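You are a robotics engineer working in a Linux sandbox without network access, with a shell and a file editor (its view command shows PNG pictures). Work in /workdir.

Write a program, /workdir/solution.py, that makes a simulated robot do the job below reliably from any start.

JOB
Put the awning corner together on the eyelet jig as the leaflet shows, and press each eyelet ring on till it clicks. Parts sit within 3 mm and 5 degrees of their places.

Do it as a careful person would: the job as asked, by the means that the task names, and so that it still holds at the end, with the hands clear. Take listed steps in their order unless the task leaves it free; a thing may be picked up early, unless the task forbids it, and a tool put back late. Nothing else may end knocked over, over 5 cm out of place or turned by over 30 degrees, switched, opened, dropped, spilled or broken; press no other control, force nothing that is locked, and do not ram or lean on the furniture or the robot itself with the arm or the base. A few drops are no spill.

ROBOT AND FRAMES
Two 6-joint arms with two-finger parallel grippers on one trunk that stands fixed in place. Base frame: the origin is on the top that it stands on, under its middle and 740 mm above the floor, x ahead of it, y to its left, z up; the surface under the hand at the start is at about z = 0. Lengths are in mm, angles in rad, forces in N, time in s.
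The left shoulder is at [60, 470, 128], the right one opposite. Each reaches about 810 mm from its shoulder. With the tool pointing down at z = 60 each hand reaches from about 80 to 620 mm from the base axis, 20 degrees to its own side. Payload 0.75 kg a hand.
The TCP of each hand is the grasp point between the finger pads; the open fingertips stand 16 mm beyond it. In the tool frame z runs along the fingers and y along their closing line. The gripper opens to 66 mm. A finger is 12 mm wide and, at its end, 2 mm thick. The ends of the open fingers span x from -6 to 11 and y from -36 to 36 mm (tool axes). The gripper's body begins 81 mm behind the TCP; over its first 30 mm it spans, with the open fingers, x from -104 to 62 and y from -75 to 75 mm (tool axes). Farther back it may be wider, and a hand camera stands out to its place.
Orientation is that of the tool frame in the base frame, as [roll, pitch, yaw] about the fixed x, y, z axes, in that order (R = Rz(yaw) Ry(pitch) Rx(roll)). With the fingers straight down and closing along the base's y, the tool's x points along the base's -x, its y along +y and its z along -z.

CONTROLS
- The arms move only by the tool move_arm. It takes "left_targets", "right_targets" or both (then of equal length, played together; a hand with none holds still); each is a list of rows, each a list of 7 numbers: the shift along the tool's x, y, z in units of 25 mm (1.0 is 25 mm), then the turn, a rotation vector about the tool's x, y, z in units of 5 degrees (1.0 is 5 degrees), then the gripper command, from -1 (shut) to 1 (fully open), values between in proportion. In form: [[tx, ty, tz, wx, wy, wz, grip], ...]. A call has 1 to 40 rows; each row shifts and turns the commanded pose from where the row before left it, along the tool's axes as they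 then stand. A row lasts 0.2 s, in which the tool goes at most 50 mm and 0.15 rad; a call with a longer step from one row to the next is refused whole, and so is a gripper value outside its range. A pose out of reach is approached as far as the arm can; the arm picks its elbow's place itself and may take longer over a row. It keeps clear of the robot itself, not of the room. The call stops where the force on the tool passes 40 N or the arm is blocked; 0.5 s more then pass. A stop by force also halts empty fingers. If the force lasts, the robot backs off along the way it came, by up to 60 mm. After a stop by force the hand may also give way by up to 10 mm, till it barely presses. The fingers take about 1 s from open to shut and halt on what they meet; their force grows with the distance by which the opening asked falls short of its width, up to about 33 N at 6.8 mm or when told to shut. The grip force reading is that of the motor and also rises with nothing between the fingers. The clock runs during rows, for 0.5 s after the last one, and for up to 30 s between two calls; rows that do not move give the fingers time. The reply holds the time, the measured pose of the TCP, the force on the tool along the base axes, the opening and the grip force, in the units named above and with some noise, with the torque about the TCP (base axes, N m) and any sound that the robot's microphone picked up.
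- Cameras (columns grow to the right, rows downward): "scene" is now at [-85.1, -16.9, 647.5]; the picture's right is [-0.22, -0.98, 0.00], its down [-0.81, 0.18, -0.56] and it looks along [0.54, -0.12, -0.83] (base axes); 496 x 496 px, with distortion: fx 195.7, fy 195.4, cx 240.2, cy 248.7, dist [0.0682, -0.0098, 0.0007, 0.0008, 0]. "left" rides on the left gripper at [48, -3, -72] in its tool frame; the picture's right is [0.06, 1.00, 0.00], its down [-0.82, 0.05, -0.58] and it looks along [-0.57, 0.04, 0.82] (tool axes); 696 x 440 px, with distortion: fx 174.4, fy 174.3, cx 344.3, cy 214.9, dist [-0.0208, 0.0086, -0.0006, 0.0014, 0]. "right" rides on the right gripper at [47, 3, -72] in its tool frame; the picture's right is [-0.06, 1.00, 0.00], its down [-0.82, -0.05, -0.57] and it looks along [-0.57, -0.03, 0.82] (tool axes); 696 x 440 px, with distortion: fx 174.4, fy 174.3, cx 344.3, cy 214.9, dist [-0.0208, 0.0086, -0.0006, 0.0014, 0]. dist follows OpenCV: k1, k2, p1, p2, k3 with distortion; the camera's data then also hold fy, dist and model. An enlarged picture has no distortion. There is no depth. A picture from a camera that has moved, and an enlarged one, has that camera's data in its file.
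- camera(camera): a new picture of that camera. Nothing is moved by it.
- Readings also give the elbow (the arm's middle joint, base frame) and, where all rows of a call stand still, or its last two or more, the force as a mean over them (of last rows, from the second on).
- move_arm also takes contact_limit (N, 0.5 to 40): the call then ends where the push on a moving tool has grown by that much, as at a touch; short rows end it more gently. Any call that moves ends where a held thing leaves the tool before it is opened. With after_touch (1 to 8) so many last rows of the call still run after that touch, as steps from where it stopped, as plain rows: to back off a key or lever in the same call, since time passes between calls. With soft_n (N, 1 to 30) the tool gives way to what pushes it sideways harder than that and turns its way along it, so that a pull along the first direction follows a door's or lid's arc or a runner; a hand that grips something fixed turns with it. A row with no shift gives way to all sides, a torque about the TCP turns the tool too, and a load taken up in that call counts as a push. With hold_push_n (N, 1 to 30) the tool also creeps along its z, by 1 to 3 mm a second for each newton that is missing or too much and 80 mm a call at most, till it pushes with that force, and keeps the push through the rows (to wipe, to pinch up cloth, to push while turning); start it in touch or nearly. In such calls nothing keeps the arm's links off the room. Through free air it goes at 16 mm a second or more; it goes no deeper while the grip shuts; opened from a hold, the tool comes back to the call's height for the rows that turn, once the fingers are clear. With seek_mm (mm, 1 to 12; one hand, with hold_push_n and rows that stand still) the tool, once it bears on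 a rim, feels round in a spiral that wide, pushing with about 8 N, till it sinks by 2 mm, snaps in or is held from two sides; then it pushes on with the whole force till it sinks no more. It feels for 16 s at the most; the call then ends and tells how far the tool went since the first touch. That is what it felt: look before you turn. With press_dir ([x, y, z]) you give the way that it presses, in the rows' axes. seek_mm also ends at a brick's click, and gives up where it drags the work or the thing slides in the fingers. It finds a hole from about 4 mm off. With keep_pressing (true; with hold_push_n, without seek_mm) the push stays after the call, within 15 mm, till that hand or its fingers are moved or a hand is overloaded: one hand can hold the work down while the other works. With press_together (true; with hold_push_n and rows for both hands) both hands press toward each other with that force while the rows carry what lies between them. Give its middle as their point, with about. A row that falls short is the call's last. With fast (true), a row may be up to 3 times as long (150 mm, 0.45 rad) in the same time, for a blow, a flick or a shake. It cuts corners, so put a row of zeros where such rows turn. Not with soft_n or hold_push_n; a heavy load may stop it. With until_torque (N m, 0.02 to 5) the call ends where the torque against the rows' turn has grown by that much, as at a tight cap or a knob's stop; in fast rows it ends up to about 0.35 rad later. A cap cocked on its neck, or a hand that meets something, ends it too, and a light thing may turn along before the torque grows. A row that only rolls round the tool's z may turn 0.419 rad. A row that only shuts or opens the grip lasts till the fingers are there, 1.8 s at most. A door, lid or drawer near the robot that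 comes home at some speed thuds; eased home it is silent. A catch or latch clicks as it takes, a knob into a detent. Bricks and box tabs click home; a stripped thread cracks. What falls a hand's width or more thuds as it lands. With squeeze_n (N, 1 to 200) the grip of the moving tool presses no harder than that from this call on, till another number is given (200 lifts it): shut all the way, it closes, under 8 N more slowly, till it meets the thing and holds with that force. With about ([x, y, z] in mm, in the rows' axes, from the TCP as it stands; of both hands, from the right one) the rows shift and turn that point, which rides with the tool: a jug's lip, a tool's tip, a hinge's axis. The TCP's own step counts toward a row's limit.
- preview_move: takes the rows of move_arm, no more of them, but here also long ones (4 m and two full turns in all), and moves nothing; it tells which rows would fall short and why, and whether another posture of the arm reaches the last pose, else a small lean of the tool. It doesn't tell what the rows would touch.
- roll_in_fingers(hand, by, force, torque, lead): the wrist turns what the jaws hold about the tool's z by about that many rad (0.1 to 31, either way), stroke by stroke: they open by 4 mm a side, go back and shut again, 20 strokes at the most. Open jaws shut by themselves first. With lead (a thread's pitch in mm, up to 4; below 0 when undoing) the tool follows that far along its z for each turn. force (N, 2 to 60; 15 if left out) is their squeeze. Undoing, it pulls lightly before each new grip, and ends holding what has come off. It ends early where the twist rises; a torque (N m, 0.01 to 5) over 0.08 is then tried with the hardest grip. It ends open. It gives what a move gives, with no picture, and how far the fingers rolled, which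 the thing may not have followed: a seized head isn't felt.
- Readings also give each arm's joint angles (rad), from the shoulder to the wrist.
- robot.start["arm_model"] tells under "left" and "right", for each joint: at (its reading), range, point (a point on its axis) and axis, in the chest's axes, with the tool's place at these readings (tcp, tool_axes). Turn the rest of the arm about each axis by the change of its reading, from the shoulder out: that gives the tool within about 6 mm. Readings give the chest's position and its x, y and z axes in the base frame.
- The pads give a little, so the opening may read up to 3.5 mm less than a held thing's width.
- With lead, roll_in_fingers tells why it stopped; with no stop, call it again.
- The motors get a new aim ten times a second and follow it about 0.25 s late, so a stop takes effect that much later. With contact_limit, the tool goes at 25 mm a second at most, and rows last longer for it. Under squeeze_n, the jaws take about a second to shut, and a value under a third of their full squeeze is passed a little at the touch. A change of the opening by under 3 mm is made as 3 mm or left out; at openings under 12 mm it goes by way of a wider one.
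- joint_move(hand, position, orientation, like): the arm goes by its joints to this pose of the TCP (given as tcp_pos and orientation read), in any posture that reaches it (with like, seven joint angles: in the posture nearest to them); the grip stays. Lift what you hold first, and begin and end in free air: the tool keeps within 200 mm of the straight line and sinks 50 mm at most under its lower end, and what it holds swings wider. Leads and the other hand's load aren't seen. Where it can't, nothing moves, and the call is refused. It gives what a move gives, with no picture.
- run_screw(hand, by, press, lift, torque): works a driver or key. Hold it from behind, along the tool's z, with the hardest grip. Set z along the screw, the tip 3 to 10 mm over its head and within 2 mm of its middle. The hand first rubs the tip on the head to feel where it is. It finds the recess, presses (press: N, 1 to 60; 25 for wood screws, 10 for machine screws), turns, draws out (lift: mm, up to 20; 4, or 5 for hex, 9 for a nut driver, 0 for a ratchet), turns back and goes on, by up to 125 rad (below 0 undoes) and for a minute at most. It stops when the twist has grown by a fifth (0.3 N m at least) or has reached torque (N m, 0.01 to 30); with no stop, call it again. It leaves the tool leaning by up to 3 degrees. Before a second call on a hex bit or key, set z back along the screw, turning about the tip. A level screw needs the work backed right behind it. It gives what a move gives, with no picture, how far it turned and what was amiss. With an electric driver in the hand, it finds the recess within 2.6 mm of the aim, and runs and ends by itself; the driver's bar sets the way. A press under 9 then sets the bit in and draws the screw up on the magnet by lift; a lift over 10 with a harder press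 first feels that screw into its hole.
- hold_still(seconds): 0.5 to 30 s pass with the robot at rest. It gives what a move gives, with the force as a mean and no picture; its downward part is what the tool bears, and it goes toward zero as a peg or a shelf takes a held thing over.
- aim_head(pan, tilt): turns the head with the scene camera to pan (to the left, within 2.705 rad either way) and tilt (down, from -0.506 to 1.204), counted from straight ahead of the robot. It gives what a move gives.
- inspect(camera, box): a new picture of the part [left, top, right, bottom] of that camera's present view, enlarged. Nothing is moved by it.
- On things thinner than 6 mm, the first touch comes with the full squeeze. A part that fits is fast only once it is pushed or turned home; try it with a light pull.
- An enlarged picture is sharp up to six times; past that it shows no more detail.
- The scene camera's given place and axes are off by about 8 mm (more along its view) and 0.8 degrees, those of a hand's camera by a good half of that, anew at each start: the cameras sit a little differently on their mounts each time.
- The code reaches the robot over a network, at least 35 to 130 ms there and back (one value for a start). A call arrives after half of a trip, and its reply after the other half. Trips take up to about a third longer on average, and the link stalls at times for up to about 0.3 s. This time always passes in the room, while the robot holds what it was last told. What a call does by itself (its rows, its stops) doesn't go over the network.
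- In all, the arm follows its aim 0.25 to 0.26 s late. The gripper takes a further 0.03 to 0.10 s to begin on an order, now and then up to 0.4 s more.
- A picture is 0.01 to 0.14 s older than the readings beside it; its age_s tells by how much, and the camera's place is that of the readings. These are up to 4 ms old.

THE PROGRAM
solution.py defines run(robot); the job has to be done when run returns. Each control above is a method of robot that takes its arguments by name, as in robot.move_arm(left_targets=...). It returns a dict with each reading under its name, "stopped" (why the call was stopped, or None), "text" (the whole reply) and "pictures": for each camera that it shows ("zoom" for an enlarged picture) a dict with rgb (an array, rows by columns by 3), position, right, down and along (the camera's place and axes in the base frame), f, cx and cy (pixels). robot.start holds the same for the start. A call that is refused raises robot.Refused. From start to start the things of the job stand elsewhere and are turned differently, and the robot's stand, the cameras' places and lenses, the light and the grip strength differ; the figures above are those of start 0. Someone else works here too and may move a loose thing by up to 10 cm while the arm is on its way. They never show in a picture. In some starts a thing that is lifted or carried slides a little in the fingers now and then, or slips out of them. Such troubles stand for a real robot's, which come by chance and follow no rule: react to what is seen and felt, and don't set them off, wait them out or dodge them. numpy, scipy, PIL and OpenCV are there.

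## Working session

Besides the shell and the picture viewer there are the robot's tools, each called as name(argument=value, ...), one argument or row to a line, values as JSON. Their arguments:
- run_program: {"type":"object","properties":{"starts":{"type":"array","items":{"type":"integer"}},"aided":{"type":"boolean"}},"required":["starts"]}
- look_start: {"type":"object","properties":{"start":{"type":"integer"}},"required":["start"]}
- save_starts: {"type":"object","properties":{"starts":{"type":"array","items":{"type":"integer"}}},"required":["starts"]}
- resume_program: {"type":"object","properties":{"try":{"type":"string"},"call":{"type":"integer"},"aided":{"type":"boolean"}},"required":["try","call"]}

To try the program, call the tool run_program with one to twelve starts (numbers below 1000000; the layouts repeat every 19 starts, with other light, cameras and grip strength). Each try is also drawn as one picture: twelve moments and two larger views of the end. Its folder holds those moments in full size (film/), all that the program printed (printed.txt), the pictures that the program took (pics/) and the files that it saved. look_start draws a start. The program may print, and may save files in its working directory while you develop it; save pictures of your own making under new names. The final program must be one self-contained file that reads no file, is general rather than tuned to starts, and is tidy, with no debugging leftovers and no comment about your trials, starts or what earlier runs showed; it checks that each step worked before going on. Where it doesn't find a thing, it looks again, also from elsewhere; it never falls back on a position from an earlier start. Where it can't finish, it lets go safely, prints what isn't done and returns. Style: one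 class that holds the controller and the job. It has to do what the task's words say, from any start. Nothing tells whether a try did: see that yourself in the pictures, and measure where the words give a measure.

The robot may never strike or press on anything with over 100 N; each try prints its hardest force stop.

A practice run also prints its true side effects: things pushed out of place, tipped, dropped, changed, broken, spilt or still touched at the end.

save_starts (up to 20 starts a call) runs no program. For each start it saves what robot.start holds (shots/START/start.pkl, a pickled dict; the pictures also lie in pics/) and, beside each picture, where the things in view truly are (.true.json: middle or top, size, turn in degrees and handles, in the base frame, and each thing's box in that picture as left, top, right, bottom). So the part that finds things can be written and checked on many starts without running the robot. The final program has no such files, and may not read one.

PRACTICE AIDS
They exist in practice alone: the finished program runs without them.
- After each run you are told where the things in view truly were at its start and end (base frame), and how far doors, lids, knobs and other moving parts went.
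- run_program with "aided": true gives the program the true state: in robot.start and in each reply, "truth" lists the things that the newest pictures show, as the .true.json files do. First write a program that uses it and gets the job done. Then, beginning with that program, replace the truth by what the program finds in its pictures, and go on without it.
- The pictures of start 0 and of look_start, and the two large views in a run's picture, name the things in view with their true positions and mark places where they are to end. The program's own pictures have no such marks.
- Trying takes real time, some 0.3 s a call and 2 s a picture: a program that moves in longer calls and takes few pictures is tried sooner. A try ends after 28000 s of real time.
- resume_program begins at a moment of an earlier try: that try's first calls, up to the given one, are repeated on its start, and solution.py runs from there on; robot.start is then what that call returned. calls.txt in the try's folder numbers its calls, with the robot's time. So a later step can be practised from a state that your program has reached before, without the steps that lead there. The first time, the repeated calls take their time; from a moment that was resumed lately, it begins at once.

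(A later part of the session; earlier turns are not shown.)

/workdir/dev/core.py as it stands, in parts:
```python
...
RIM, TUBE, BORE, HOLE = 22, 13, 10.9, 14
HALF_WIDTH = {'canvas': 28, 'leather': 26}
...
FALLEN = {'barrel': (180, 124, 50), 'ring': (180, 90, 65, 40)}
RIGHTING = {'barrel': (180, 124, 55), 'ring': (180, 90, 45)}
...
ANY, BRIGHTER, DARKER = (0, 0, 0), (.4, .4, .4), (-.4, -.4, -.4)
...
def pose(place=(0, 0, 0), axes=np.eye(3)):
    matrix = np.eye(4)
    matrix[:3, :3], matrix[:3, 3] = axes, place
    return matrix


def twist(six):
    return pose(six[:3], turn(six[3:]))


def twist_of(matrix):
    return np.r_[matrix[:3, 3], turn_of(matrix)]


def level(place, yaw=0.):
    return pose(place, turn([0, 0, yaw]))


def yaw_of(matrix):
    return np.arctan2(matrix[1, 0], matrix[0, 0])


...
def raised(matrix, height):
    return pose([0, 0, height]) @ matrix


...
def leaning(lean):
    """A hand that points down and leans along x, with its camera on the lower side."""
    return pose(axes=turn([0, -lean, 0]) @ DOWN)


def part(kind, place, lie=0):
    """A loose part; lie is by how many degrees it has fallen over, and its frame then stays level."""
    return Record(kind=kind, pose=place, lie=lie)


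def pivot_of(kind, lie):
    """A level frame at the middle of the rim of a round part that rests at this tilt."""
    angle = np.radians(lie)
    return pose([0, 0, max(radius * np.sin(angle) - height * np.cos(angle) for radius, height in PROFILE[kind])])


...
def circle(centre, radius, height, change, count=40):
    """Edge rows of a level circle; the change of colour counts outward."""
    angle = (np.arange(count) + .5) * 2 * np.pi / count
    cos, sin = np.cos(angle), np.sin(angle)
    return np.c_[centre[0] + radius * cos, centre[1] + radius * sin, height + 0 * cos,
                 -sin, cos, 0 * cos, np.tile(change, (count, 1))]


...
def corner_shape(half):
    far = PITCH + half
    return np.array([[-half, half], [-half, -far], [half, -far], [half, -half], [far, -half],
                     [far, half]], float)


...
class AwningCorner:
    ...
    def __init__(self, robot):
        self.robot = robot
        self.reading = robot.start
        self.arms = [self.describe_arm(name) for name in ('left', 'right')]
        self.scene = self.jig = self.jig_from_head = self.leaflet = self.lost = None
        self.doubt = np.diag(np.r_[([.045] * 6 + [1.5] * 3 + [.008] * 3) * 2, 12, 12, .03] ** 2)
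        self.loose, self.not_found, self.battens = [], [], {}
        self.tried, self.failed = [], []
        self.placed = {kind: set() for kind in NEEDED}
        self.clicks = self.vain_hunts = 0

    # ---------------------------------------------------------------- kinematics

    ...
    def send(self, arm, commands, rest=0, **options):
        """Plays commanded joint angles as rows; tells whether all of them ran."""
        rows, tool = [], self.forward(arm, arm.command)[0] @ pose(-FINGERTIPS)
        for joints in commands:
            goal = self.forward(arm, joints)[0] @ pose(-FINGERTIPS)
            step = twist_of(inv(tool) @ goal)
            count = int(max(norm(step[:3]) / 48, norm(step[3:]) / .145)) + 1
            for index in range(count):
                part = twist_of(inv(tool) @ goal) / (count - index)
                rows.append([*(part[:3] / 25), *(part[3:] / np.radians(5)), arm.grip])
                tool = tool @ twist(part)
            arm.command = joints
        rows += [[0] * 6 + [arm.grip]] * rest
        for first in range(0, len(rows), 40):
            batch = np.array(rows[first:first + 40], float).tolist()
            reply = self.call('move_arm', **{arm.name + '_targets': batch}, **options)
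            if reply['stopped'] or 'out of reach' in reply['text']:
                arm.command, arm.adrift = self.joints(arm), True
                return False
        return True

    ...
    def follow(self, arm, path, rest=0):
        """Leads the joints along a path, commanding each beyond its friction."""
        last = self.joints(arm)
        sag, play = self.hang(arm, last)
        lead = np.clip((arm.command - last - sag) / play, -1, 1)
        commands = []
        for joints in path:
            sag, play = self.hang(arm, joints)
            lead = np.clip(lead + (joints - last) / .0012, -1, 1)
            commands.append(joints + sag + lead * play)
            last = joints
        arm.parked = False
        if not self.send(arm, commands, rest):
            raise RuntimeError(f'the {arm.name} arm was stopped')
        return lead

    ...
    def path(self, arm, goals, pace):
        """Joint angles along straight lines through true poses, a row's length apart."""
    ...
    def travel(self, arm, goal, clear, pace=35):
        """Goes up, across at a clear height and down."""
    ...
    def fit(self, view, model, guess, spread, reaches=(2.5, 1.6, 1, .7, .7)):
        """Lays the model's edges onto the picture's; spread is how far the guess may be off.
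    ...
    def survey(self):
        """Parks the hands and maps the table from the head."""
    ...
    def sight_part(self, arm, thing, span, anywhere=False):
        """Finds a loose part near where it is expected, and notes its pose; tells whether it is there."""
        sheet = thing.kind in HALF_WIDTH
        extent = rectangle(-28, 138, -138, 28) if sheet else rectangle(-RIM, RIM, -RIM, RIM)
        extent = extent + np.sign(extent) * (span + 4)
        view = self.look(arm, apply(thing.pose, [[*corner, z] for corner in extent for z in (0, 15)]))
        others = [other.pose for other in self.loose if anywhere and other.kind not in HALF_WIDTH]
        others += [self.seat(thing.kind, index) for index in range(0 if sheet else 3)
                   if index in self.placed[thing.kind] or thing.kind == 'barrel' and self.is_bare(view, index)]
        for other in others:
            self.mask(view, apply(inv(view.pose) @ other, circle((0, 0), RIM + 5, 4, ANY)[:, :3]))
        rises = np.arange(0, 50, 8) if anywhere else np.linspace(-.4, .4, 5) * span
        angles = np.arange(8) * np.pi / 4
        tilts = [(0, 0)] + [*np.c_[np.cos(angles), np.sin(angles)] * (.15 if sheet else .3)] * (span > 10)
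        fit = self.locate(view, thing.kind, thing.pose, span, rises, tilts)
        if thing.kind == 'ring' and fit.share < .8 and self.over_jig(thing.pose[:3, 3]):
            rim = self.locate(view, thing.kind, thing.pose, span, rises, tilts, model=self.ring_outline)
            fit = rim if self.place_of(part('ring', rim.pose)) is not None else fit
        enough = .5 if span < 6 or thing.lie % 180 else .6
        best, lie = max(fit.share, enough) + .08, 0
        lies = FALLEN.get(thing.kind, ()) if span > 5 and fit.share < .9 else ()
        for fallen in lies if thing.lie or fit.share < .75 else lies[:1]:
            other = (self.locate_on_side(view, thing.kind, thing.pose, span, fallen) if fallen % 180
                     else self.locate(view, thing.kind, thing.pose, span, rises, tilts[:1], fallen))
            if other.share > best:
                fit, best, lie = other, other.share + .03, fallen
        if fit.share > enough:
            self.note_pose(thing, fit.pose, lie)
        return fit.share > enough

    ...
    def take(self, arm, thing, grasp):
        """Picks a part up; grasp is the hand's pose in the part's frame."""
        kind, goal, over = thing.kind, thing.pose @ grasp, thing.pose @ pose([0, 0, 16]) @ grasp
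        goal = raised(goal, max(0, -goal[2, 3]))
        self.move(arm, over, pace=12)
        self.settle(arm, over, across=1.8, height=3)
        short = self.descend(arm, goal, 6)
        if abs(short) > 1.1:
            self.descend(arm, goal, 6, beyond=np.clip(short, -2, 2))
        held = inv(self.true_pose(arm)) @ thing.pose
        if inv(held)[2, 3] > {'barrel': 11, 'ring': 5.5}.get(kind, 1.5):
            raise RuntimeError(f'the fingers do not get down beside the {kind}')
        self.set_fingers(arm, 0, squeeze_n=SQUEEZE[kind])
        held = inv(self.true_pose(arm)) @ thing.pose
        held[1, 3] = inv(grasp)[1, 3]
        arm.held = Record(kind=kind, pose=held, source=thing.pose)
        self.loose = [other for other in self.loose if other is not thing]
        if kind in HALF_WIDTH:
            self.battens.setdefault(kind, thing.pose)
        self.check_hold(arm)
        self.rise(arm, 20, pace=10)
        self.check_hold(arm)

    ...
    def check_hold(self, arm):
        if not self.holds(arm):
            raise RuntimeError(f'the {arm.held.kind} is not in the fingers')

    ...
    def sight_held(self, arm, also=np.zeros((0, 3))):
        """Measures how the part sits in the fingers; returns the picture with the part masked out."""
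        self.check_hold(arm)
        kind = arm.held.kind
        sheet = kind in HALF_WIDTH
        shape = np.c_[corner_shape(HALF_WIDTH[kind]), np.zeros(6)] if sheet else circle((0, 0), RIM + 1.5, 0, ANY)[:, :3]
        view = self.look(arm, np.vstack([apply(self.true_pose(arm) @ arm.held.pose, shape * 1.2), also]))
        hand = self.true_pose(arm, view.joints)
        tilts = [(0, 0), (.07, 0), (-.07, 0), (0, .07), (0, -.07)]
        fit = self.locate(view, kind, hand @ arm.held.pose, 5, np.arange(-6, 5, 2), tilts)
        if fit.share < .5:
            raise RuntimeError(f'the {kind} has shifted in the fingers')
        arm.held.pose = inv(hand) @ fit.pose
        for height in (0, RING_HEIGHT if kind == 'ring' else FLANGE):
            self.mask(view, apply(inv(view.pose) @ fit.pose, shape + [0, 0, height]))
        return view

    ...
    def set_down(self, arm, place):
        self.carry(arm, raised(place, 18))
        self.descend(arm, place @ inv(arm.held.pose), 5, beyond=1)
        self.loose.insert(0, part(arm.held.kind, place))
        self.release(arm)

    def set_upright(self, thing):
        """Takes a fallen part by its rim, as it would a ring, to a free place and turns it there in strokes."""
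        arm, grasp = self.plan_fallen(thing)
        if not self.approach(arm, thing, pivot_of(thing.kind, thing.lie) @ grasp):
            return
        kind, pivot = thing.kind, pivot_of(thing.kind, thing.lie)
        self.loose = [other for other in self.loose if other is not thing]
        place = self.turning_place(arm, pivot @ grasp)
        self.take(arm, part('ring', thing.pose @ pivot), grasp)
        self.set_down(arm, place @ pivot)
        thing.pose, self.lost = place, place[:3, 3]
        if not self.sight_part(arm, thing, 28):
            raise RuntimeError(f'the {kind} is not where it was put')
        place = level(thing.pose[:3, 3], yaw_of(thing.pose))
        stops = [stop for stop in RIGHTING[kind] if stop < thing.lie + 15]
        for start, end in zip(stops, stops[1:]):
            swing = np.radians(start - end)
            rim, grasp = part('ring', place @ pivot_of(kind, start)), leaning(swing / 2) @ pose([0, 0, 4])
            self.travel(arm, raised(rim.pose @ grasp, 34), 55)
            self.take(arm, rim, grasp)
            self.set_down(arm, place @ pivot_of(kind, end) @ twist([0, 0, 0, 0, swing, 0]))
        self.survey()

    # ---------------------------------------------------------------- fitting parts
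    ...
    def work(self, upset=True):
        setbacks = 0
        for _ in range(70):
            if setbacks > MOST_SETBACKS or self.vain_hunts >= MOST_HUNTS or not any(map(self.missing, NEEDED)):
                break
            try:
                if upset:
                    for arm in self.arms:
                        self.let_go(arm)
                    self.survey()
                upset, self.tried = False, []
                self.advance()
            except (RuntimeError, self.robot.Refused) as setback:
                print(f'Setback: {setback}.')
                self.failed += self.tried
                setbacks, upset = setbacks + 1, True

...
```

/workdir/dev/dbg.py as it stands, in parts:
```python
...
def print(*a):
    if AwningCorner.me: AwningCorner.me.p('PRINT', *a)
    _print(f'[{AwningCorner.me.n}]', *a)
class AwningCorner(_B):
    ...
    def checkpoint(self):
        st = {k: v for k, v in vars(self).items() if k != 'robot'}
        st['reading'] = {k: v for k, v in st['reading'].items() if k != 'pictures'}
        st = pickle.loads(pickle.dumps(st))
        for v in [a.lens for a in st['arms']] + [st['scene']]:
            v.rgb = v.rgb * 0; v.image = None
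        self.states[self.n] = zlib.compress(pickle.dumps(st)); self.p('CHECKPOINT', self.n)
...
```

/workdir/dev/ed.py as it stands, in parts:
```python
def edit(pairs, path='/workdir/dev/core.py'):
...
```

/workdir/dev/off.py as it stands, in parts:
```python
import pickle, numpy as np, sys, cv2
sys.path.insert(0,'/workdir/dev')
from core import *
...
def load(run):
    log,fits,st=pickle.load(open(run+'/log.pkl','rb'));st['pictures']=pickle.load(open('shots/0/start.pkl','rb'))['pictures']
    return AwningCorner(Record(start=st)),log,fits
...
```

```bash
cd /workdir; sed -n 280,360p runs/033_start67/trace.txt | cut -c1-260; ls runs/033_start67/film
```

```text
[375 t602.4]  fit91 sight_part:ring share 0.90 n 90 at [ 467.55 -153.66    1.67] tilt [0.75 1.97] yaw -0.01 d [-1.24 -0.7   1.4 ]
[375 t602.4] CHECKPOINT 375
[375 t602.4] APPROACH ring right [ 467.55 -153.66    1.67] yaw 2 lean [20.  1.] posture [  0.75  -0.72 467.94] crowd 13.5
[375 t602.4]   ROUTE [[468.0, -152.0, 85.0], [408.0, -152.0, 85.0], [408.0, -152.0, 85.0], [468.0, -154.0, 85.0]] straight 13.2 now 0.0 ends 0.0 0.0 cpu 0.05
[377 t609.3]  fit92 sight_part:ring share 0.63 n 63 at [ 470.17 -153.24   -0.99] tilt [-6.64  1.06] yaw -0.11 d [ 2.62  0.42 -2.66]
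[377 t609.3]  fit93 sight_part:ring180 share 0.99 n 99 at [ 468.77 -153.      0.03] tilt [-0.12  0.07] yaw -0.01 d [ 1.22  0.66 -1.64]
[377 t609.3]  fit94 side:ring90 share 0.44 n 48 at [ 465.13 -155.29   39.88] tilt [-9.43  1.54] yaw 176.65 d [-2.42 -1.64 38.21]
[377 t609.3]  fit95 side:ring65 share 0.00 n 80 at [ 461.52 -151.65  -12.43] tilt [ 7.21 -2.19] yaw 4.93 d [ -6.03   2.01 -14.1 ]
[377 t609.3]  fit96 side:ring40 share 0.45 n 56 at [ 464.19 -156.05   28.03] tilt [-5.16 18.1 ] yaw 106.24 d [-3.36 -2.39 26.36]
[377 t609.3] CHECKPOINT 377
[377 t609.3] PRINT set upright ring 180
[377 t609.3] APPROACH ring right [ 468.77 -153.      0.03] yaw 165 lean [16. -4.] posture [  0.77   2.11 486.96] crowd 0.1
[377 t609.3]   ROUTE [[466.0, -155.0, 85.0], [410.0, -153.0, 85.0], [410.0, -153.0, 85.0], [470.0, -153.0, 85.0]] straight 12.7 now 0.0 ends 0.0 0.0 cpu 0.05
[379 t618.6]  fit97 sight_part:ring share 0.87 n 87 at [ 467.52 -153.67    1.7 ] tilt [1.11 1.86] yaw -0.03 d [-1.26 -0.67  1.67]
[379 t618.6]  fit98 sight_part:ring180 share 0.95 n 95 at [ 467.54 -153.56   -0.05] tilt [0.39 0.29] yaw -0.01 d [-1.24 -0.56 -0.08]
[379 t618.6]  fit99 side:ring90 share 0.00 n 32 at [ 465.08 -145.35   -0.75] tilt [0.43 0.7 ] yaw -71.09 d [-3.7   7.66 -0.78]
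[379 t618.6]  fit100 side:ring65 share 0.43 n 44 at [ 468.74 -154.61   31.63] tilt [-4.35 -2.79] yaw -104.08 d [-0.03 -1.6  31.6 ]
[379 t618.6]  fit101 side:ring40 share 0.00 n 110 at [ 463.56 -151.04   22.46] tilt [ 15.32 -10.16] yaw -41.8 d [-5.22  1.97 22.43]
[379 t618.6] CHECKPOINT 379
[379 t618.6] APPROACH ring right [ 467.52 -153.67    1.7 ] yaw 2 lean [20.  1.] posture [  0.75  -0.72 467.91] crowd 13.5
[379 t618.6]   ROUTE [[468.0, -153.0, 85.0], [408.0, -154.0, 85.0], [408.0, -154.0, 85.0], [468.0, -154.0, 85.0]] straight 13.1 now 0.0 ends 0.0 0.0 cpu 0.05
[381 t627.2]  fit102 sight_part:ring share 0.65 n 65 at [ 469.69 -153.15    0.13] tilt [-5.45  0.51] yaw -0.01 d [ 2.17  0.52 -1.56]
[381 t627.2]  fit103 sight_part:ring180 share 0.96 n 96 at [ 468.96 -153.13    0.04] tilt [-0.09  0.14] yaw -0.03 d [ 1.44  0.54 -1.66]
[381 t627.2]  fit104 side:ring90 share 0.41 n 44 at [ 467.71 -153.55   36.48] tilt [-3.57  3.89] yaw -2.43 d [ 0.19  0.12 34.78]
[381 t627.2]  fit105 side:ring65 share 0.59 n 72 at [ 462.89 -152.13   33.7 ] tilt [-2.72  0.54] yaw -174.91 d [-4.63  1.54 32.  ]
[381 t627.2]  fit106 side:ring40 share 0.46 n 56 at [ 463.19 -155.07   31.41] tilt [-2.57 14.12] yaw 97.83 d [-4.32 -1.4  29.71]
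[381 t627.2] CHECKPOINT 381
[381 t627.2] PRINT set upright ring 180
[381 t627.2] APPROACH ring right [ 468.96 -153.13    0.04] yaw 165 lean [16. -4.] posture [  0.77   2.11 487.02] crowd 0.1
[381 t627.2]   ROUTE [[465.0, -153.0, 85.0], [410.0, -153.0, 85.0], [410.0, -153.0, 85.0], [470.0, -153.0, 85.0]] straight 12.5 now 0.0 ends 0.0 0.0 cpu 0.06
[383 t636.9]  fit107 sight_part:ring share 0.88 n 88 at [ 467.46 -153.53    1.58] tilt [0.56 0.5 ] yaw -0.03 d [-1.5  -0.39  1.54]
[383 t636.9]  fit108 sight_part:ring180 share 0.97 n 97 at [ 467.46 -153.44   -0.08] tilt [ 0.25 -0.45] yaw -0.03 d [-1.5  -0.31 -0.12]
[383 t636.9]  fit109 side:ring90 share 0.00 n 36 at [ 461.98 -146.44   -0.29] tilt [0.95 0.76] yaw 132.62 d [-6.98  6.7  -0.33]
[383 t636.9]  fit110 side:ring65 share 0.43 n 48 at [ 468.64 -154.53   35.6 ] tilt [  5.16 -10.87] yaw -61.61 d [-0.32 -1.39 35.57]
[383 t636.9]  fit111 side:ring40 share 0.00 n 113 at [ 466.72 -148.71   22.39] tilt [  3.82 -18.27] yaw -68.15 d [-2.24  4.42 22.36]
[385 t640.2]  fit112 sight_part:ring share 0.78 n 78 at [ 467.55 -153.86    1.56] tilt [0.64 0.1 ] yaw -0.03 d [ 0.09 -0.42  1.65]
[385 t640.2]  fit113 sight_part:ring180 share 0.93 n 93 at [ 467.61 -153.86   -0.13] tilt [-0.26  0.03] yaw -0.03 d [ 0.15 -0.41 -0.05]
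[385 t640.2]  fit114 side:ring90 share 0.00 n 18 at [ 464.84 -146.89   42.7 ] tilt [ 1.   -1.74] yaw -32.38 d [-2.62  6.55 42.79]
[385 t640.2]  fit115 side:ring65 share 0.50 n 56 at [ 471.61 -153.31   -5.48] tilt [-3.81  1.2 ] yaw 129.59 d [ 4.15  0.13 -5.39]
[385 t640.2]  fit116 side:ring40 share 0.00 n 97 at [ 468.49 -159.61   -9.28] tilt [-1.13 17.99] yaw 113.02 d [ 1.03 -6.16 -9.2 ]
[387 t644.3]   settle 1 from [-1.67 -1.86 -1.49] to [-0.53 -0.88  0.08] [-0.05  0.05 -0.26] bias [  0.   4. -16.  -2.  11.  -2.]
[392 t651.1]   took right at [ 470.01 -150.3    22.93] tilt [16.69 -3.88] F [-0.5, -0.6, -1.9] gap 42.9 33.2 tips in part [ 0.77 -0.19 -3.38]
[392 t651.1] set down ring [ 240. -240.    5.]
[394 t661.4]   release right at [ 240.36 -239.41    2.49] tilt [-16.64   4.13] F [-0.2, -0.8, 9.3] gap 42.9 33.0 part [ 241.13 -239.6     5.87]
[398 t665.2]  fit117 sight_part:ring share 0.82 n 82 at [ 239.28 -239.45    2.26] tilt [-0.11  0.15] yaw -180.0 d [-0.72  0.55  2.26]
[398 t665.2]  fit118 sight_part:ring180 share 1.00 n 100 at [ 239.3  -239.45    0.65] tilt [-0.17  0.06] yaw -180.0 d [-0.7   0.55  0.65]
[398 t665.2]  fit119 side:ring90 share 0.00 n 20 at [ 238.1  -250.31   -0.01] tilt [0.55 0.57] yaw 61.78 d [ -1.9  -10.31  -0.01]
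[398 t665.2]  fit120 side:ring65 share 0.00 n 42 at [ 240.86 -236.98   -3.56] tilt [-1.36 -6.72] yaw -88.14 d [ 0.86  3.02 -3.56]
[398 t665.2]  fit121 side:ring40 share 0.00 n 115 at [ 242.   -241.91   23.09] tilt [-11.56  11.03] yaw 133.9 d [ 2.   -1.91 23.09]
[400 t675.0]   settle 0 from [-1.6   0.69  2.59] to [-1.6   0.69  2.59] [ 0.    0.16 -0.39] bias [-0. -1. -9.  1. 10.  6.]
[405 t682.0]   took right at [ 234.75 -238.81   21.94] tilt [-40.78   0.33] F [0.3, 0.2, -2.1] gap 41.7 32.9 tips in part [ 3.29 -0.04 -2.06]
[405 t682.0] set down ring [ 239. -239.   23.]
[407 t689.4]   release right at [ 241.02 -237.36   19.1 ] tilt [40.5   1.06] F [0.0, 0.7, 2.8] gap 41.7 32.8 part [ 238.94 -237.45   22.37]
[419 t706.3]   settle 7 from [-1.28  3.65 -3.9 ] to [-1.09  1.49 -3.37] [-0.02 -0.15  0.3 ] bias [ 16.  18.  -6.  11. -14.  -1.]
[420 t707.5]    TEXT move_arm ['stops so far: 1, the hardest at 49 N', 'stopped in row 4 (right hand): the force on the tool passed its limit at 49 N (the readings are from after the stop); the commanded pose is now the measured one'] send
[420 t707.5] PRINT Setback: the right arm was stopped.
[421 t708.5]    TEXT move_arm ['stops so far: 1, the hardest at 49 N'] send
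[422 t709.3]    TEXT joint_move ['stops so far: 1, the hardest at 49 N'] travel
[422 t709.3]   ROUTE [[240.0, -230.0, 110.0], [240.0, -230.0, 110.0], [240.0, -230.0, 110.0], [250.0, -470.0, 240.0]] straight 38.7 now 0.0 ends 0.0 0.0 cpu 0.03
[423 t717.6]    TEXT move_arm ['stops so far: 1, the hardest at 49 N'] send
[425 t717.6] SURVEY [262.54   6.44] [510, -236, 204] []
[425 t717.6] CHECKPOINT 425
[425 t717.6] PRINT hunt ring
[426 t721.0]    TEXT move_arm ['stops so far: 1, the hardest at 49 N'] send
[427 t721.0]  fit122 sight_part:ring share 0.00 n 14 at [ 253.77 -261.13    1.83] tilt [-3.92 -0.07] yaw -0.0 d [ 13.77 -21.13   1.83]
[427 t721.0]  fit123 sight_part:ring180 share 0.00 n 17 at [ 253.7  -261.71    0.01] tilt [-1.46  1.26] yaw 0.02 d [ 13.7  -21.71   0.01]
[427 t721.0]  fit124 side:ring90 share 1.00 n 65 at [ 240.94 -256.2    44.23] tilt [-0.34  0.6 ] yaw 179.97 d [  0.94 -16.2   44.23]
[427 t721.0]  fit125 side:ring65 share 0.81 n 54 at [ 244.1  -255.8    42.25] tilt [-6.63 -1.24] yaw 1.72 d [  4.1  -15.8   42.25]
[427 t721.0]  fit126 side:ring40 share 0.00 n 27 at [ 249.7  -257.05    2.01] tilt [8.4  0.23] yaw -168.71 d [  9.7  -17.05   2.01]
[427 t721.0] HUNTED [('r', 241, -256, 0, 90)]
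[427 t721.0] PRINT set upright ring 90
[427 t721.0] APPROACH ring right [ 240.81 -255.97    0.21] yaw 0 lean [0. 0.] posture [  0.86  -0.86 301.51] crowd 0.0
[428 t727.7]    TEXT move_arm ['stops so far: 1, the hardest at 49 N'] send
[429 t727.7]  fit127 sight_part:ring share 0.35 n 35 at [ 254.64 -262.58  -17.51] tilt [16.89  4.56] yaw -0.04 d [ 13.82  -6.6  -17.72]
[429 t727.7]  fit128 sight_part:ring180 share 0.00 n 9 at [ 257.84 -259.4     2.13] tilt [2.1  0.44] yaw -0.04 d [17.03 -3.43  1.92]
[429 t727.7]  fit129 side:ring90 share 1.00 n 69 at [ 240.92 -254.38   44.13] tilt [-0.95 -3.18] yaw -179.99 d [ 0.1   1.59 43.91]
[429 t727.7]  fit130 side:ring65 share 0.54 n 47 at [ 240.61 -256.28   16.05] tilt [-5.7  -0.97] yaw -175.41 d [-0.2  -0.31 15.84]
[429 t727.7]  fit131 side:ring40 share 0.80 n 59 at [ 238.68 -255.99    5.57] tilt [15.51  1.4 ] yaw -178.15 d [-2.14 -0.01  5.35]
[430 t731.8]    TEXT move_arm ['stops so far: 1, the hardest at 49 N'] send
[431 t731.8]  fit132 sight_part:ring share 0.24 n 24 at [ 248.66 -259.56    4.21] tilt [2.43 1.68] yaw -0.02 d [ 8.11 -3.95  4.09]
[431 t731.8]  fit133 sight_part:ring180 share 0.28 n 28 at [ 244.47 -252.52   -2.08] tilt [2.83 1.58] yaw -0.02 d [ 3.92  3.08 -2.19]
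00_0s.png
01_38s.png
02_67s.png
03_107s.png
04_159s.png
05_226s.png
06_285s.png
07_397s.png
08_548s.png
09_718s.png
10_801s.png
11_911s.png
```

```bash
cd /workdir; ls runs/026_start75 | grep -v fit; python3 - <<'E'
import json,glob
f=sorted(glob.glob('shots/0/pics/*scene*.true.json'))[0]
print(json.dumps(json.load(open(f)))[:3500])
E
cat dev/mk.py; cat dev/drop2.py; cat /tmp/x.py; sed -n 120,140p dev/dbg.py
```

```text
calls.txt
film
film.png
log.pkl
pics
printed.txt
solution.py
states.pkl
trace.txt
{"time_s": 0.0, "things": [{"name": "canvas corner patch", "centre": [412.0, 246.0, 16.0], "size": [166.0, 166.0, 3.0], "yaw": -100.0, "tilt": 0, "foot_top_z": [14.0, 17.0], "box": [115, 230, 165, 268]}, {"name": "leather wear strip", "centre": [358.0, -451.0, 16.0], "size": [162.0, 162.0, 3.0], "yaw": -113.0, "tilt": 0, "foot_top_z": [14.0, 17.0], "box": [303, 207, 347, 243]}, {"name": "eyelet barrel", "centre": [187.0, 42.0, 9.0], "size": [44.0, 44.0, 17.0], "yaw": -84.0, "tilt": 0, "foot_top_z": [0.0, 17.0], "box": [201, 286, 214, 299]}, {"name": "eyelet barrel", "centre": [442.0, -221.0, 9.0], "size": [44.0, 44.0, 17.0], "yaw": -40.0, "tilt": 0, "foot_top_z": [0.0, 17.0], "box": [256, 217, 267, 226]}, {"name": "eyelet barrel", "centre": [150.0, 110.0, 9.0], "size": [44.0, 44.0, 17.0], "yaw": 86.0, "tilt": 0, "foot_top_z": [0.0, 17.0], "box": [181, 301, 195, 315]}, {"name": "eyelet ring", "centre": [315.0, -280.0, 4.0], "size": [44.0, 44.0, 8.0], "yaw": 66.0, "tilt": 0, "foot_top_z": [0.0, 9.0], "box": [279, 238, 292, 248]}, {"name": "eyelet ring", "centre": [434.0, 103.0, 4.0], "size": [44.0, 44.0, 8.0], "yaw": -65.0, "tilt": 0, "foot_top_z": [0.0, 9.0], "box": [178, 233, 190, 243]}, {"name": "eyelet ring", "centre": [155.0, -297.0, 4.0], "size": [44.0, 44.0, 8.0], "yaw":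 30.0, "tilt": 0, "foot_top_z": [0.0, 9.0], "box": [300, 273, 314, 285]}, {"name": "batten rest", "centre": [413.0, 244.0, 7.0], "size": [137.0, 137.0, 14.0], "yaw": -100.0, "tilt": 0, "foot_top_z": [0.0, 14.0], "box": [121, 233, 161, 264]}, {"name": "leaflet", "centre": [611.0, -100.0, 133.0], "size": [420.0, 193.0, 265.0], "yaw": -90.0, "tilt": 0, "foot_top_z": [0.0, 265.0], "box": [156, 122, 277, 223]}, {"name": "batten rest", "centre": [359.0, -453.0, 7.0], "size": [137.0, 137.0, 14.0], "yaw": -113.0, "tilt": 0, "foot_top_z": [0.0, 14.0], "box": [306, 210, 343, 239]}]}
"""mk.py [RUN CALL] [extra.py ...]: builds solution.py for tests"""
import sys,pickle,base64
s=open('dev/core.py').read()+open('dev/dbg.py').read();a=sys.argv[1:]
if a and not a[0].endswith('.py'):
    s+='\nSTATE = %r\n'%base64.b64encode(pickle.load(open(a[0]+'/states.pkl','rb'))[int(a[1])]);a=a[2:]
for f in a: s+='\n'+open(f).read()
open('solution.py','w').write(s)

_D = AwningCorner
MOST_SETBACKS = 22
class AwningCorner(_D):
    cut = None; rng = None
    def carry(self, arm, place):
        if self.rng is None:
            self.rng = np.random.default_rng(int(abs(self.robot.start['left_tcp_pos'][0]) * 10) + SEED)
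            self.todo = {(k, i) for k in DROP_KINDS for i in range(NEEDED[k])}
        key = arm.held.kind, len(self.placed[arm.held.kind])
        if sys._getframe(1).f_code.co_name != 'set_down' and key in self.todo:
            self.todo.remove(key); self.cut = True
        try: return _D.carry(self, arm, place)
        finally: self.cut = None
    def follow(self, arm, path, rest=0):
        if self.cut and len(path) > 3:
            self.cut = None
            fine = np.vstack([np.linspace(a, b, 6)[1:] for a, b in zip(path, path[1:])])
            P = np.array([(inv(self.jig) @ self.true_pose(arm, q) @ arm.held.pose)[:3, 3] for q in fine])
            edge = np.abs(box_distance(P, *BOARD) - 8) < 14
            post = norm(P[:, None, :2] - POSTS[:, :2], axis=-1).min(1) < 42
            ok = np.nonzero((edge | post | (arm.held.kind in HALF_WIDTH)) & (P[:, 2] > 50))[0]
            n = self.rng.choice(ok) if len(ok) else len(fine) - 1
            _D.follow(self, arm, list(path[:n // 5 + 1]) + [fine[n]], 1)
            at = inv(self.jig) @ self.true_pose(arm) @ arm.held.pose
            arm.grip = 1.; self.send(arm, [], rest=1)
            raise RuntimeError(f'DROP {arm.held.kind} {at[:2,3].round()}')
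        return _D.follow(self, arm, path, rest)
    def advance(self):
        if all(not self.missing(k) for k in DROP_KINDS): self.placed = {k: set(range(n)) for k, n in NEEDED.items()}; return
        return _D.advance(self)
DROP_KINDS=['barrel','canvas','leather','ring']; SEED=1
    t = _time.process_time()
    if 'STATE' in globals():
        j = AwningCorner.__new__(AwningCorner); vars(j).update(pickle.loads(zlib.decompress(base64.b64decode(STATE)))); j.robot = robot
        if not hasattr(j, 'battens'):
            j.battens = {}; j.lost = j.lost[-1] if j.lost else None
            for x in j.loose: x.lie = 0
    else:
        j = AwningCorner(robot)
    AwningCorner.me = j
    try:
        if 'experiment' in globals(): experiment(j)
        elif 'STATE' in globals(): j.work(False); j.finish()
        else: j.run()
    except Exception:
        j.p(traceback.format_exc()); print(traceback.format_exc()[-500:])
    print('cpu', round(_time.process_time()-t))
    open('trace.txt', 'w').write('\n'.join(j.out) + '\n')
    pickle.dump(j.states, open('states.pkl', 'wb'))
    pickle.dump((j.log, j.fits, {k: v for k, v in robot.start.items() if k != 'pictures'}), open('log.pkl', 'wb'))
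```

```bash
cd /workdir; python3 - <<'E'
import sys
sys.path.insert(0,'/workdir/dev'); from ed import edit
edit([
("""        self.clicks = self.vain_hunts = 0
""", """        self.clicks = self.vain_hunts = 0
        self.troubles = (RuntimeError, ValueError, LookupError, cv2.error, robot.Refused)
"""),
("""            except (RuntimeError, self.robot.Refused) as setback:
                print(f'Setback: {setback}.')""", """            except self.troubles as setback:
                print(f'Setback: {setback}.')"""),
("""            except (RuntimeError, self.robot.Refused) as setback:
                print(f'Setback in clearing""", """            except self.troubles as setback:
                print(f'Setback in clearing"""),
("""            raise RuntimeError(f'the {arm.name} arm was stopped')""",
 """            raise RuntimeError(f"the {arm.name} arm fell short ({self.reading['stopped'] or 'out of reach'})")"""),
("""                part = twist_of(inv(tool) @ goal) / (count - index)
                rows.append([*(part[:3] / 25), *(part[3:] / np.radians(5)), arm.grip])
                tool = tool @ twist(part)
""", """                step = twist_of(inv(tool) @ goal) / (count - index)
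                rows.append([*(step[:3] / 25), *(step[3:] / np.radians(5)), arm.grip])
                tool = tool @ twist(step)
"""),
("""        best, lie = max(fit.share, enough) + .08, 0
        lies = FALLEN.get(thing.kind, ()) if span > 5 and fit.share < .9 else ()
""", """        best, lie = max(fit.share + (.03 if thing.lie == 180 else .08), enough + .08), 0
        lies = FALLEN.get(thing.kind, ()) if span > 5 and (fit.share < .9 or thing.lie == 180) else ()
"""),
("""        if not self.sight_part(arm, thing, 28):
            raise RuntimeError(f'the {kind} is not where it was put')
        place = level(thing.pose[:3, 3], yaw_of(thing.pose))
        stops = [stop for stop in RIGHTING[kind] if stop < thing.lie + 15]
        for start, end in zip(stops, stops[1:]):
            swing = np.radians(start - end)
            rim, grasp = part('ring', place @ pivot_of(kind, start)), leaning(swing / 2) @ pose([0, 0, 4])
            self.travel(arm, raised(rim.pose @ grasp, 34), 55)
            self.take(arm, rim, grasp)
            self.set_down(arm, place @ pivot_of(kind, end) @ twist([0, 0, 0, 0, swing, 0]))
        self.survey()
""", """        for _ in RIGHTING[kind]:
            if not self.sight_part(arm, thing, 28):
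                raise RuntimeError(f'the {kind} is not where it was put')
            stops = [stop for stop in RIGHTING[kind] if stop < thing.lie + 15]
            if len(stops) > 1:
                self.tip(arm, thing, *stops[:2])
            if len(stops) < 3:
                break
        self.survey()

    def tip(self, arm, thing, start, end):
        \"\"\"Turns a fallen part about its rim from one tilt to another.\"\"\"
        place, swing = level(thing.pose[:3, 3], yaw_of(thing.pose)), np.radians(start - end)
        rim, grasp = part('ring', place @ pivot_of(thing.kind, start)), leaning(swing / 2) @ pose([0, 0, 4])
        self.travel(arm, raised(rim.pose @ grasp, 34), 55)
        self.take(arm, rim, grasp)
        self.set_down(arm, place @ pivot_of(thing.kind, end) @ twist([0, 0, 0, 0, swing, 0]))
        thing.pose, thing.lie = place, end
"""),
])
E
awk 'length>120{print FILENAME": "FNR": "length}' dev/core.py; python3 -m pyflakes dev/core.py 2>&1 | head; grep -n "self.troubles" dev/core.py
```

```text
dev/core.py: 1318: 121
python3.13: No module named pyflakes
251:        self.troubles = (RuntimeError, ValueError, LookupError, cv2.error, robot.Refused)
1557:            except self.troubles as setback:
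1573:            except self.troubles as setback:
```

```bash
cd /workdir; python3 - <<'E'
import sys
sys.path.insert(0,'/workdir/dev'); from ed import edit
edit([
("""        shape = np.c_[corner_shape(HALF_WIDTH[kind]), np.zeros(6)] if sheet else circle((0, 0), RIM + 1.5, 0, ANY)[:, :3]
""", """        shape = (np.c_[corner_shape(HALF_WIDTH[kind]), np.zeros(6)] if sheet
                 else circle((0, 0), RIM + 1.5, 0, ANY)[:, :3])
"""),
("""raise RuntimeError(f'the fingers do not get down beside the {kind}')""", """raise RuntimeError('the fingers do not get down beside the part')"""),
("""raise RuntimeError(f'the {arm.held.kind} is not in the fingers')""", """raise RuntimeError('the part is not in the fingers')"""),
])
edit([("if k != 'robot'}", "if k not in ('robot', 'troubles')}"),
      ("; j.robot = robot\n", "; j.robot = robot; j.troubles = (RuntimeError, robot.Refused)\n")], 'dev/dbg.py')
import ast,collections,re
src=open('dev/core.py').read(); t=ast.parse(src)
loads=collections.Counter()
for n in ast.walk(t):
    if isinstance(n,ast.Name) and isinstance(n.ctx,ast.Load): loads[n.id]+=1
    if isinstance(n,ast.Attribute) and isinstance(n.ctx,ast.Load): loads[n.attr]+=1
for n in ast.walk(t):
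    if isinstance(n,ast.FunctionDef) and not loads[n.name]: print('unused fn',n.name)
    if isinstance(n,ast.Name) and isinstance(n.ctx,ast.Store) and not loads[n.id]: print('unused name',n.id,n.lineno)
    if isinstance(n,ast.Attribute) and isinstance(n.ctx,ast.Store) and not loads[n.attr]: print('unused attr',n.attr,n.lineno)
    if isinstance(n,ast.keyword) and n.arg and not loads[n.arg]: print('kw',n.arg,n.lineno)
    if isinstance(n,ast.FunctionDef):
        used={m.id for m in ast.walk(n) if isinstance(m,ast.Name) and isinstance(m.ctx,ast.Load)}
        for a in n.args.args:
            if a.arg not in used: print('unused arg',n.name,a.arg)
        for m in ast.walk(n):
            if isinstance(m,ast.Name) and isinstance(m.ctx,ast.Store) and m.id not in used and m.id!='_': print('unused local',n.name,m.id)
E
python3 dev/mk.py /tmp/x.py dev/drop2.py; cat /tmp/x.py
```

```text
unused fn __init__
unused arg find_leaflet self
unused local find_leaflet count
unused name _ 285
unused name _ 489
unused name _ 799
unused name _ 1354
unused name _ 1548
unused name _ 318
unused name _ 334
kw key 363
kw key 365
kw key 392
kw position 411
kw orientation 412
kw like 413
kw keepdims 580
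unused name _ 762
kw fx 868
kw fy 868
kw interpolation 868
kw borderType 887
unused name _ 892
kw key 993
unused name _ 1052
kw key 1118
kw key 1119
kw key 1136
kw key 1170
unused name _ 1179
kw squeeze_n 1290
kw borderMode 139
unused name _ 716
kw keepdims 860
kw borderType 875
kw pan 961
kw key 1015
kw key 1115
kw returnPoints 225
kw rcond 288
kw keepdims 581
kw keepdims 734
kw indexing 844
kw indexing 870
kw indexing 916
DROP_KINDS=['barrel','canvas','leather','ring']; SEED=1
```

```bash
cd /workdir; python3 - <<'E'
import sys
sys.path.insert(0,'/workdir/dev'); from ed import edit
edit([
("""    def find_leaflet(self, layers):
""", """    @staticmethod
    def find_leaflet(layers):
"""),
("count, labels, stats, _ = cv2.connectedComponentsWithStats(white)", "_, labels, stats, _ = cv2.connectedComponentsWithStats(white)"),
])
E
echo "DROP_KINDS=['barrel','canvas','leather','ring']; SEED=2" > /tmp/x.py; python3 dev/mk.py /tmp/x.py dev/drop2.py
```

```text
(no output)
```

run_program(
  starts=[63,64,65,67,70,72],
)

```text
start 63: the program ran to its end; ended at 647 s after 390 calls; force stops 0; side effects: none; picture: runs/034_start63/film.png
truly, at the start (base frame, mm): canvas corner patch middle [364.0, 257.0, 16.0], turned -75.0 degrees; leather wear strip middle [421.0, -434.0, 16.0], turned -107.0 degrees; eyelet barrel middle [404.0, 12.0, 9.0], turned -20.0 degrees; eyelet barrel middle [314.0, 46.0, 9.0], turned 85.0 degrees; eyelet barrel middle [80.0, 188.0, 9.0], turned 3.0 degrees; eyelet ring middle [201.0, -386.0, 4.0], turned 21.0 degrees; eyelet ring middle [415.0, -169.0, 4.0], turned 162.0 degrees; eyelet ring middle [303.0, -264.0, 4.0], turned 151.0 degrees; batten rest middle [366.0, 256.0, 7.0], turned -75.0 degrees; leaflet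 middle [561.0, -100.0, 133.0], turned -90.0 degrees; batten rest middle [422.0, -436.0, 7.0], turned -107.0 degrees
truly, at the end (base frame, mm): canvas corner patch middle [268.0, -100.0, 34.0], turned -90.0 degrees; leather wear strip middle [268.0, -101.0, 37.0], turned -90.0 degrees; eyelet barrel middle [323.0, -45.0, 39.0], turned 130.0 degrees; eyelet barrel middle [212.0, -45.0, 39.0], turned 24.0 degrees; eyelet barrel middle [212.0, -155.0, 39.0], turned 86.0 degrees; eyelet ring middle [212.0, -155.0, 43.0], turned -170.0 degrees; eyelet ring middle [323.0, -45.0, 43.0], turned -126.0 degrees; eyelet ring middle [212.0, -45.0, 43.0], turned -127.0 degrees; batten rest middle [421.0, -437.0, 7.0], turned -106.0 degrees; batten rest middle [365.0, 256.0, 7.0], turned -75.0 degrees
[38] Setback: DROP barrel [-7.  3.].
[82] Setback: DROP barrel [119.  -3.].
[125] Setback: DROP barrel [-55.  -6.].
[168] Setback: DROP canvas [ 85. 330.].
[214] Setback: DROP leather [  51. -327.].
[254] Setback: DROP ring [  66. -145.].
[260] hunt ring
[295] Setback: DROP ring [ -5. -96.].
[301] hunt ring
[338] Setback: DROP ring [115.  10.].
[344] hunt ring
[346] set upright ring 44
[390] The awning corner is together.
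[390] cpu 47

start 64: the program ran to its end; ended at 719 s after 453 calls; force stops 0; side effects: none; picture: runs/034_start64/film.png
truly, at the start (base frame, mm): canvas corner patch middle [313.0, 301.0, 16.0], turned -69.0 degrees; leather wear strip middle [384.0, -345.0, 16.0], turned -89.0 degrees; eyelet barrel middle [445.0, -96.0, 9.0], turned 149.0 degrees; eyelet barrel middle [358.0, 107.0, 9.0], turned -82.0 degrees; eyelet barrel middle [89.0, -24.0, 9.0], turned -84.0 degrees; eyelet ring middle [455.0, -172.0, 4.0], turned 170.0 degrees; eyelet ring middle [335.0, -202.0, 4.0], turned -99.0 degrees; eyelet ring middle [169.0, -295.0, 4.0], turned 170.0 degrees; batten rest middle [386.0, -347.0, 7.0], turned -89.0 degrees; leaflet middle [609.0, -116.0, 133.0], turned -92.0 degrees; batten rest middle [315.0, 300.0, 7.0], turned -69.0 degrees
truly, at the end (base frame, mm): canvas corner patch middle [315.0, -50.0, 34.0], turned -90.0 degrees; leather wear strip middle [315.0, -50.0, 37.0], turned -90.0 degrees; eyelet barrel middle [371.0, 5.0, 39.0], turned 166.0 degrees; eyelet barrel middle [261.0, 5.0, 39.0], turned -115.0 degrees; eyelet barrel middle [262.0, -105.0, 39.0], turned 15.0 degrees; eyelet ring middle [371.0, 5.0, 43.0], turned -150.0 degrees; eyelet ring middle [262.0, -105.0, 43.0], turned -76.0 degrees; eyelet ring middle [261.0, 5.0, 43.0], turned -90.0 degrees; batten rest middle [315.0, 300.0, 7.0], turned -69.0 degrees; batten rest middle [385.0, -341.0, 7.0], turned -88.0 degrees
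[37] Setback: DROP barrel [ 17. -21.].
[43] hunt barrel
[75] Setback: DROP barrel [166. -70.].
[118] Setback: DROP barrel [164. -60.].
[126] set upright barrel 125
[194] Setback: DROP canvas [-3. 28.].
[239] Setback: DROP leather [  60. -278.].
[281] Setback: DROP ring [ -17. -155.].
[289] set upright ring 180
[336] Setback: the ring is not where it was.
[376] Setback: DROP ring [-32. -93.].
[419] Setback: DROP ring [143. -55.].
[453] The awning corner is together.
[453] cpu 51

start 65: the program ran to its end; ended at 1008 s after 582 calls; force stops 1, the hardest at 40 N; side effects: none; picture: runs/034_start65/film.png
truly, at the start (base frame, mm): canvas corner patch middle [233.0, 238.0, 16.0], turned -108.0 degrees; leather wear strip middle [365.0, -442.0, 16.0], turned -126.0 degrees; eyelet barrel middle [136.0, -24.0, 9.0], turned 159.0 degrees; eyelet barrel middle [242.0, 91.0, 9.0], turned 8.0 degrees; eyelet barrel middle [400.0, 90.0, 9.0], turned -133.0 degrees; eyelet ring middle [408.0, -126.0, 4.0], turned 66.0 degrees; eyelet ring middle [420.0, -24.0, 4.0], turned 102.0 degrees; eyelet ring middle [105.0, -287.0, 4.0], turned 157.0 degrees; leaflet middle [561.0, -100.0, 133.0], turned -90.0 degrees; batten rest middle [234.0, 236.0, 7.0], turned -108.0 degrees; batten rest middle [366.0, -444.0, 7.0], turned -126.0 degrees
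truly, at the end (base frame, mm): canvas corner patch middle [268.0, -100.0, 34.0], turned -91.0 degrees; leather wear strip middle [268.0, -99.0, 37.0], turned -90.0 degrees; eyelet barrel middle [213.0, -155.0, 39.0], turned -152.0 degrees; eyelet barrel middle [213.0, -45.0, 39.0], turned 61.0 degrees; eyelet barrel middle [323.0, -45.0, 39.0], turned -168.0 degrees; eyelet ring middle [213.0, -45.0, 43.0], turned 53.0 degrees; eyelet ring middle [323.0, -45.0, 43.0], turned 31.0 degrees; eyelet ring middle [213.0, -155.0, 43.0], turned 176.0 degrees; batten rest middle [365.0, -445.0, 7.0], turned -126.0 degrees; batten rest middle [234.0, 236.0, 7.0], turned -108.0 degrees
[37] Setback: DROP barrel [17. 29.].
[74] Setback: DROP barrel [17. 27.].
[82] set upright barrel 180
[154] Setback: DROP barrel [140.  41.].
[193] Setback: DROP canvas [-2. 43.].
[201] Setback: the canvas is not where it was.
[206] Setback: the canvas is not where it was.
[209] hunt canvas
[254] Setback: DROP leather [  48. -172.].
[314] Setback: the leather does not go over the barrels.
[349] Setback: the ring is not where it was.
[363] Setback: DROP ring [ -16. -110.].
[371] set upright ring 180
[455] Setback: DROP ring [34. 16.].
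[461] hunt ring
[493] Setback: the fingers do not get down beside the part.
[507] Setback: DROP ring [139.  25.].
[515] set upright ring 180
[582] The awning corner is together.
[582] cpu 94

start 67: the program ran to its end; ended at 748 s after 453 calls; force stops 0; side effects: none; picture: runs/034_start67/film.png
truly, at the start (base frame, mm): canvas corner patch middle [247.0, 264.0, 16.0], turned -86.0 degrees; leather wear strip middle [405.0, -399.0, 16.0], turned -56.0 degrees; eyelet barrel middle [151.0, 34.0, 9.0], turned 73.0 degrees; eyelet barrel middle [453.0, 75.0, 9.0], turned -8.0 degrees; eyelet barrel middle [237.0, -199.0, 9.0], turned 155.0 degrees; eyelet ring middle [104.0, -98.0, 4.0], turned 85.0 degrees; eyelet ring middle [218.0, -323.0, 4.0], turned -13.0 degrees; eyelet ring middle [434.0, -193.0, 4.0], turned -50.0 degrees; leaflet middle [605.0, -19.0, 133.0], turned -90.0 degrees; batten rest middle [407.0, -399.0, 7.0], turned -56.0 degrees; batten rest middle [249.0, 263.0, 7.0], turned -86.0 degrees
truly, at the end (base frame, mm): canvas corner patch middle [316.0, -50.0, 34.0], turned -90.0 degrees; leather wear strip middle [317.0, -50.0, 37.0], turned -90.0 degrees; eyelet barrel middle [262.0, 6.0, 39.0], turned 49.0 degrees; eyelet barrel middle [372.0, 5.0, 39.0], turned 48.0 degrees; eyelet barrel middle [262.0, -104.0, 39.0], turned -150.0 degrees; eyelet ring middle [262.0, 6.0, 43.0], turned 72.0 degrees; eyelet ring middle [262.0, -104.0, 43.0], turned 159.0 degrees; eyelet ring middle [372.0, 5.0, 43.0], turned 151.0 degrees; batten rest middle [407.0, -400.0, 7.0], turned -56.0 degrees; batten rest middle [249.0, 263.0, 7.0], turned -86.0 degrees
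[37] Setback: DROP barrel [   8. -106.].
[43] hunt barrel
[87] Setback: DROP barrel [ 16. -29.].
[93] hunt barrel
[128] Setback: DROP barrel [132.   9.].
[169] Setback: DROP canvas [-54. 222.].
[217] Setback: DROP leather [  21. -125.].
[261] Setback: DROP ring [ -12. -143.].
[301] Setback: DROP ring [-14.  10.].
[311] set upright ring 29
[324] Setback: the part is not in the fingers.
[365] Setback: DROP ring [ 155. -115.].
[373] set upright ring 180
[379] set upright ring 180
[453] The awning corner is together.
[453] cpu 62

start 70: the program ran to its end; ended at 1054 s after 554 calls; force stops 0; side effects: none; picture: runs/034_start70/film.png
truly, at the start (base frame, mm): canvas corner patch middle [385.0, 295.0, 16.0], turned -112.0 degrees; leather wear strip middle [292.0, -406.0, 16.0], turned -115.0 degrees; eyelet barrel middle [471.0, 9.0, 9.0], turned 90.0 degrees; eyelet barrel middle [326.0, 105.0, 9.0], turned -6.0 degrees; eyelet barrel middle [145.0, 12.0, 9.0], turned -9.0 degrees; eyelet ring middle [279.0, -248.0, 4.0], turned -85.0 degrees; eyelet ring middle [449.0, -201.0, 4.0], turned 122.0 degrees; eyelet ring middle [448.0, 127.0, 4.0], turned 80.0 degrees; batten rest middle [385.0, 293.0, 7.0], turned -112.0 degrees; leaflet middle [611.0, -50.0, 133.0], turned -90.0 degrees; batten rest middle [293.0, -408.0, 7.0], turned -115.0 degrees
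truly, at the end (base frame, mm): canvas corner patch middle [317.0, -50.0, 34.0], turned -90.0 degrees; leather wear strip middle [317.0, -51.0, 37.0], turned -90.0 degrees; eyelet barrel middle [372.0, 5.0, 39.0], turned -37.0 degrees; eyelet barrel middle [262.0, 5.0, 39.0], turned -154.0 degrees; eyelet barrel middle [262.0, -105.0, 39.0], turned 8.0 degrees; eyelet ring middle [262.0, -105.0, 43.0], turned -141.0 degrees; eyelet ring middle [372.0, 5.0, 43.0], turned 81.0 degrees; eyelet ring middle [262.0, 5.0, 43.0], turned 139.0 degrees; batten rest middle [293.0, -408.0, 7.0], turned -115.0 degrees; batten rest middle [386.0, 294.0, 7.0], turned -111.0 degrees
[37] Setback: DROP barrel [29. 13.].
[43] hunt barrel
[79] Setback: DROP barrel [-56. -33.].
[118] Setback: DROP barrel [161.  -2.].
[124] hunt barrel
[126] set upright barrel 180
[126] Setback: the barrel is out of reach.
[129] hunt barrel
[131] set upright barrel 180
[131] Setback: the barrel is out of reach.
[134] hunt barrel
[136] set upright barrel 180
[136] Setback: the barrel is out of reach.
[139] hunt barrel
[141] set upright barrel 180
[141] Setback: the barrel is out of reach.
[144] hunt barrel
[146] set upright barrel 180
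[146] Setback: the barrel is out of reach.
[149] hunt barrel
[151] set upright barrel 180
[230] Setback: DROP canvas [ 74. 284.].
[278] Setback: DROP leather [   2. -231.].
[304] hunt ring
[317] Setback: DROP ring [  -0. -104.].
[323] hunt ring
[328] set upright ring 36
[332] set upright ring 34
[350] set upright ring 36
[392] Setback: DROP ring [ 158. -115.].
[423] set upright ring 180
[479] Setback: DROP ring [  23. -149.].
[487] set upright ring 180
[554] The awning corner is together.
[554] cpu 115

start 72: the program ran to its end; ended at 683 s after 420 calls; force stops 0; side effects: none; picture: runs/034_start72/film.png
truly, at the start (base frame, mm): canvas corner patch middle [381.0, 203.0, 16.0], turned -78.0 degrees; leather wear strip middle [435.0, -411.0, 16.0], turned -93.0 degrees; eyelet barrel middle [240.0, 123.0, 9.0], turned 100.0 degrees; eyelet barrel middle [155.0, -57.0, 9.0], turned -81.0 degrees; eyelet barrel middle [336.0, 47.0, 9.0], turned -101.0 degrees; eyelet ring middle [456.0, -277.0, 4.0], turned 78.0 degrees; eyelet ring middle [192.0, -285.0, 4.0], turned 25.0 degrees; eyelet ring middle [469.0, -170.0, 4.0], turned 15.0 degrees; batten rest middle [382.0, 202.0, 7.0], turned -78.0 degrees; leaflet middle [611.0, -100.0, 133.0], turned -90.0 degrees; batten rest middle [436.0, -413.0, 7.0], turned -93.0 degrees
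truly, at the end (base frame, mm): canvas corner patch middle [318.0, -99.0, 34.0], turned -90.0 degrees; leather wear strip middle [317.0, -100.0, 37.0], turned -90.0 degrees; eyelet barrel middle [262.0, -46.0, 39.0], turned 89.0 degrees; eyelet barrel middle [262.0, -154.0, 39.0], turned -72.0 degrees; eyelet barrel middle [372.0, -44.0, 39.0], turned 108.0 degrees; eyelet ring middle [262.0, -46.0, 43.0], turned 74.0 degrees; eyelet ring middle [262.0, -154.0, 43.0], turned 6.0 degrees; eyelet ring middle [372.0, -44.0, 43.0], turned 92.0 degrees; batten rest middle [436.0, -414.0, 7.0], turned -93.0 degrees; batten rest middle [382.0, 203.0, 7.0], turned -78.0 degrees
[37] Setback: DROP barrel [ 21. -84.].
[43] hunt barrel
[76] Setback: DROP barrel [115.  32.].
[82] hunt barrel
[84] set upright barrel 32
[87] Setback: the barrel is not where it was.
[90] hunt barrel
[125] Setback: DROP barrel [116.  36.].
[168] Setback: DROP canvas [ 49. 264.].
[209] Setback: DROP leather [ 121. -309.].
[247] Setback: DROP ring [ -40. -170.].
[278] press from above
[297] Setback: DROP ring [ 27. -16.].
[303] hunt ring
[343] Setback: DROP ring [147. -34.].
[351] set upright ring 180
[420] The awning corner is together.
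[420] cpu 50
```

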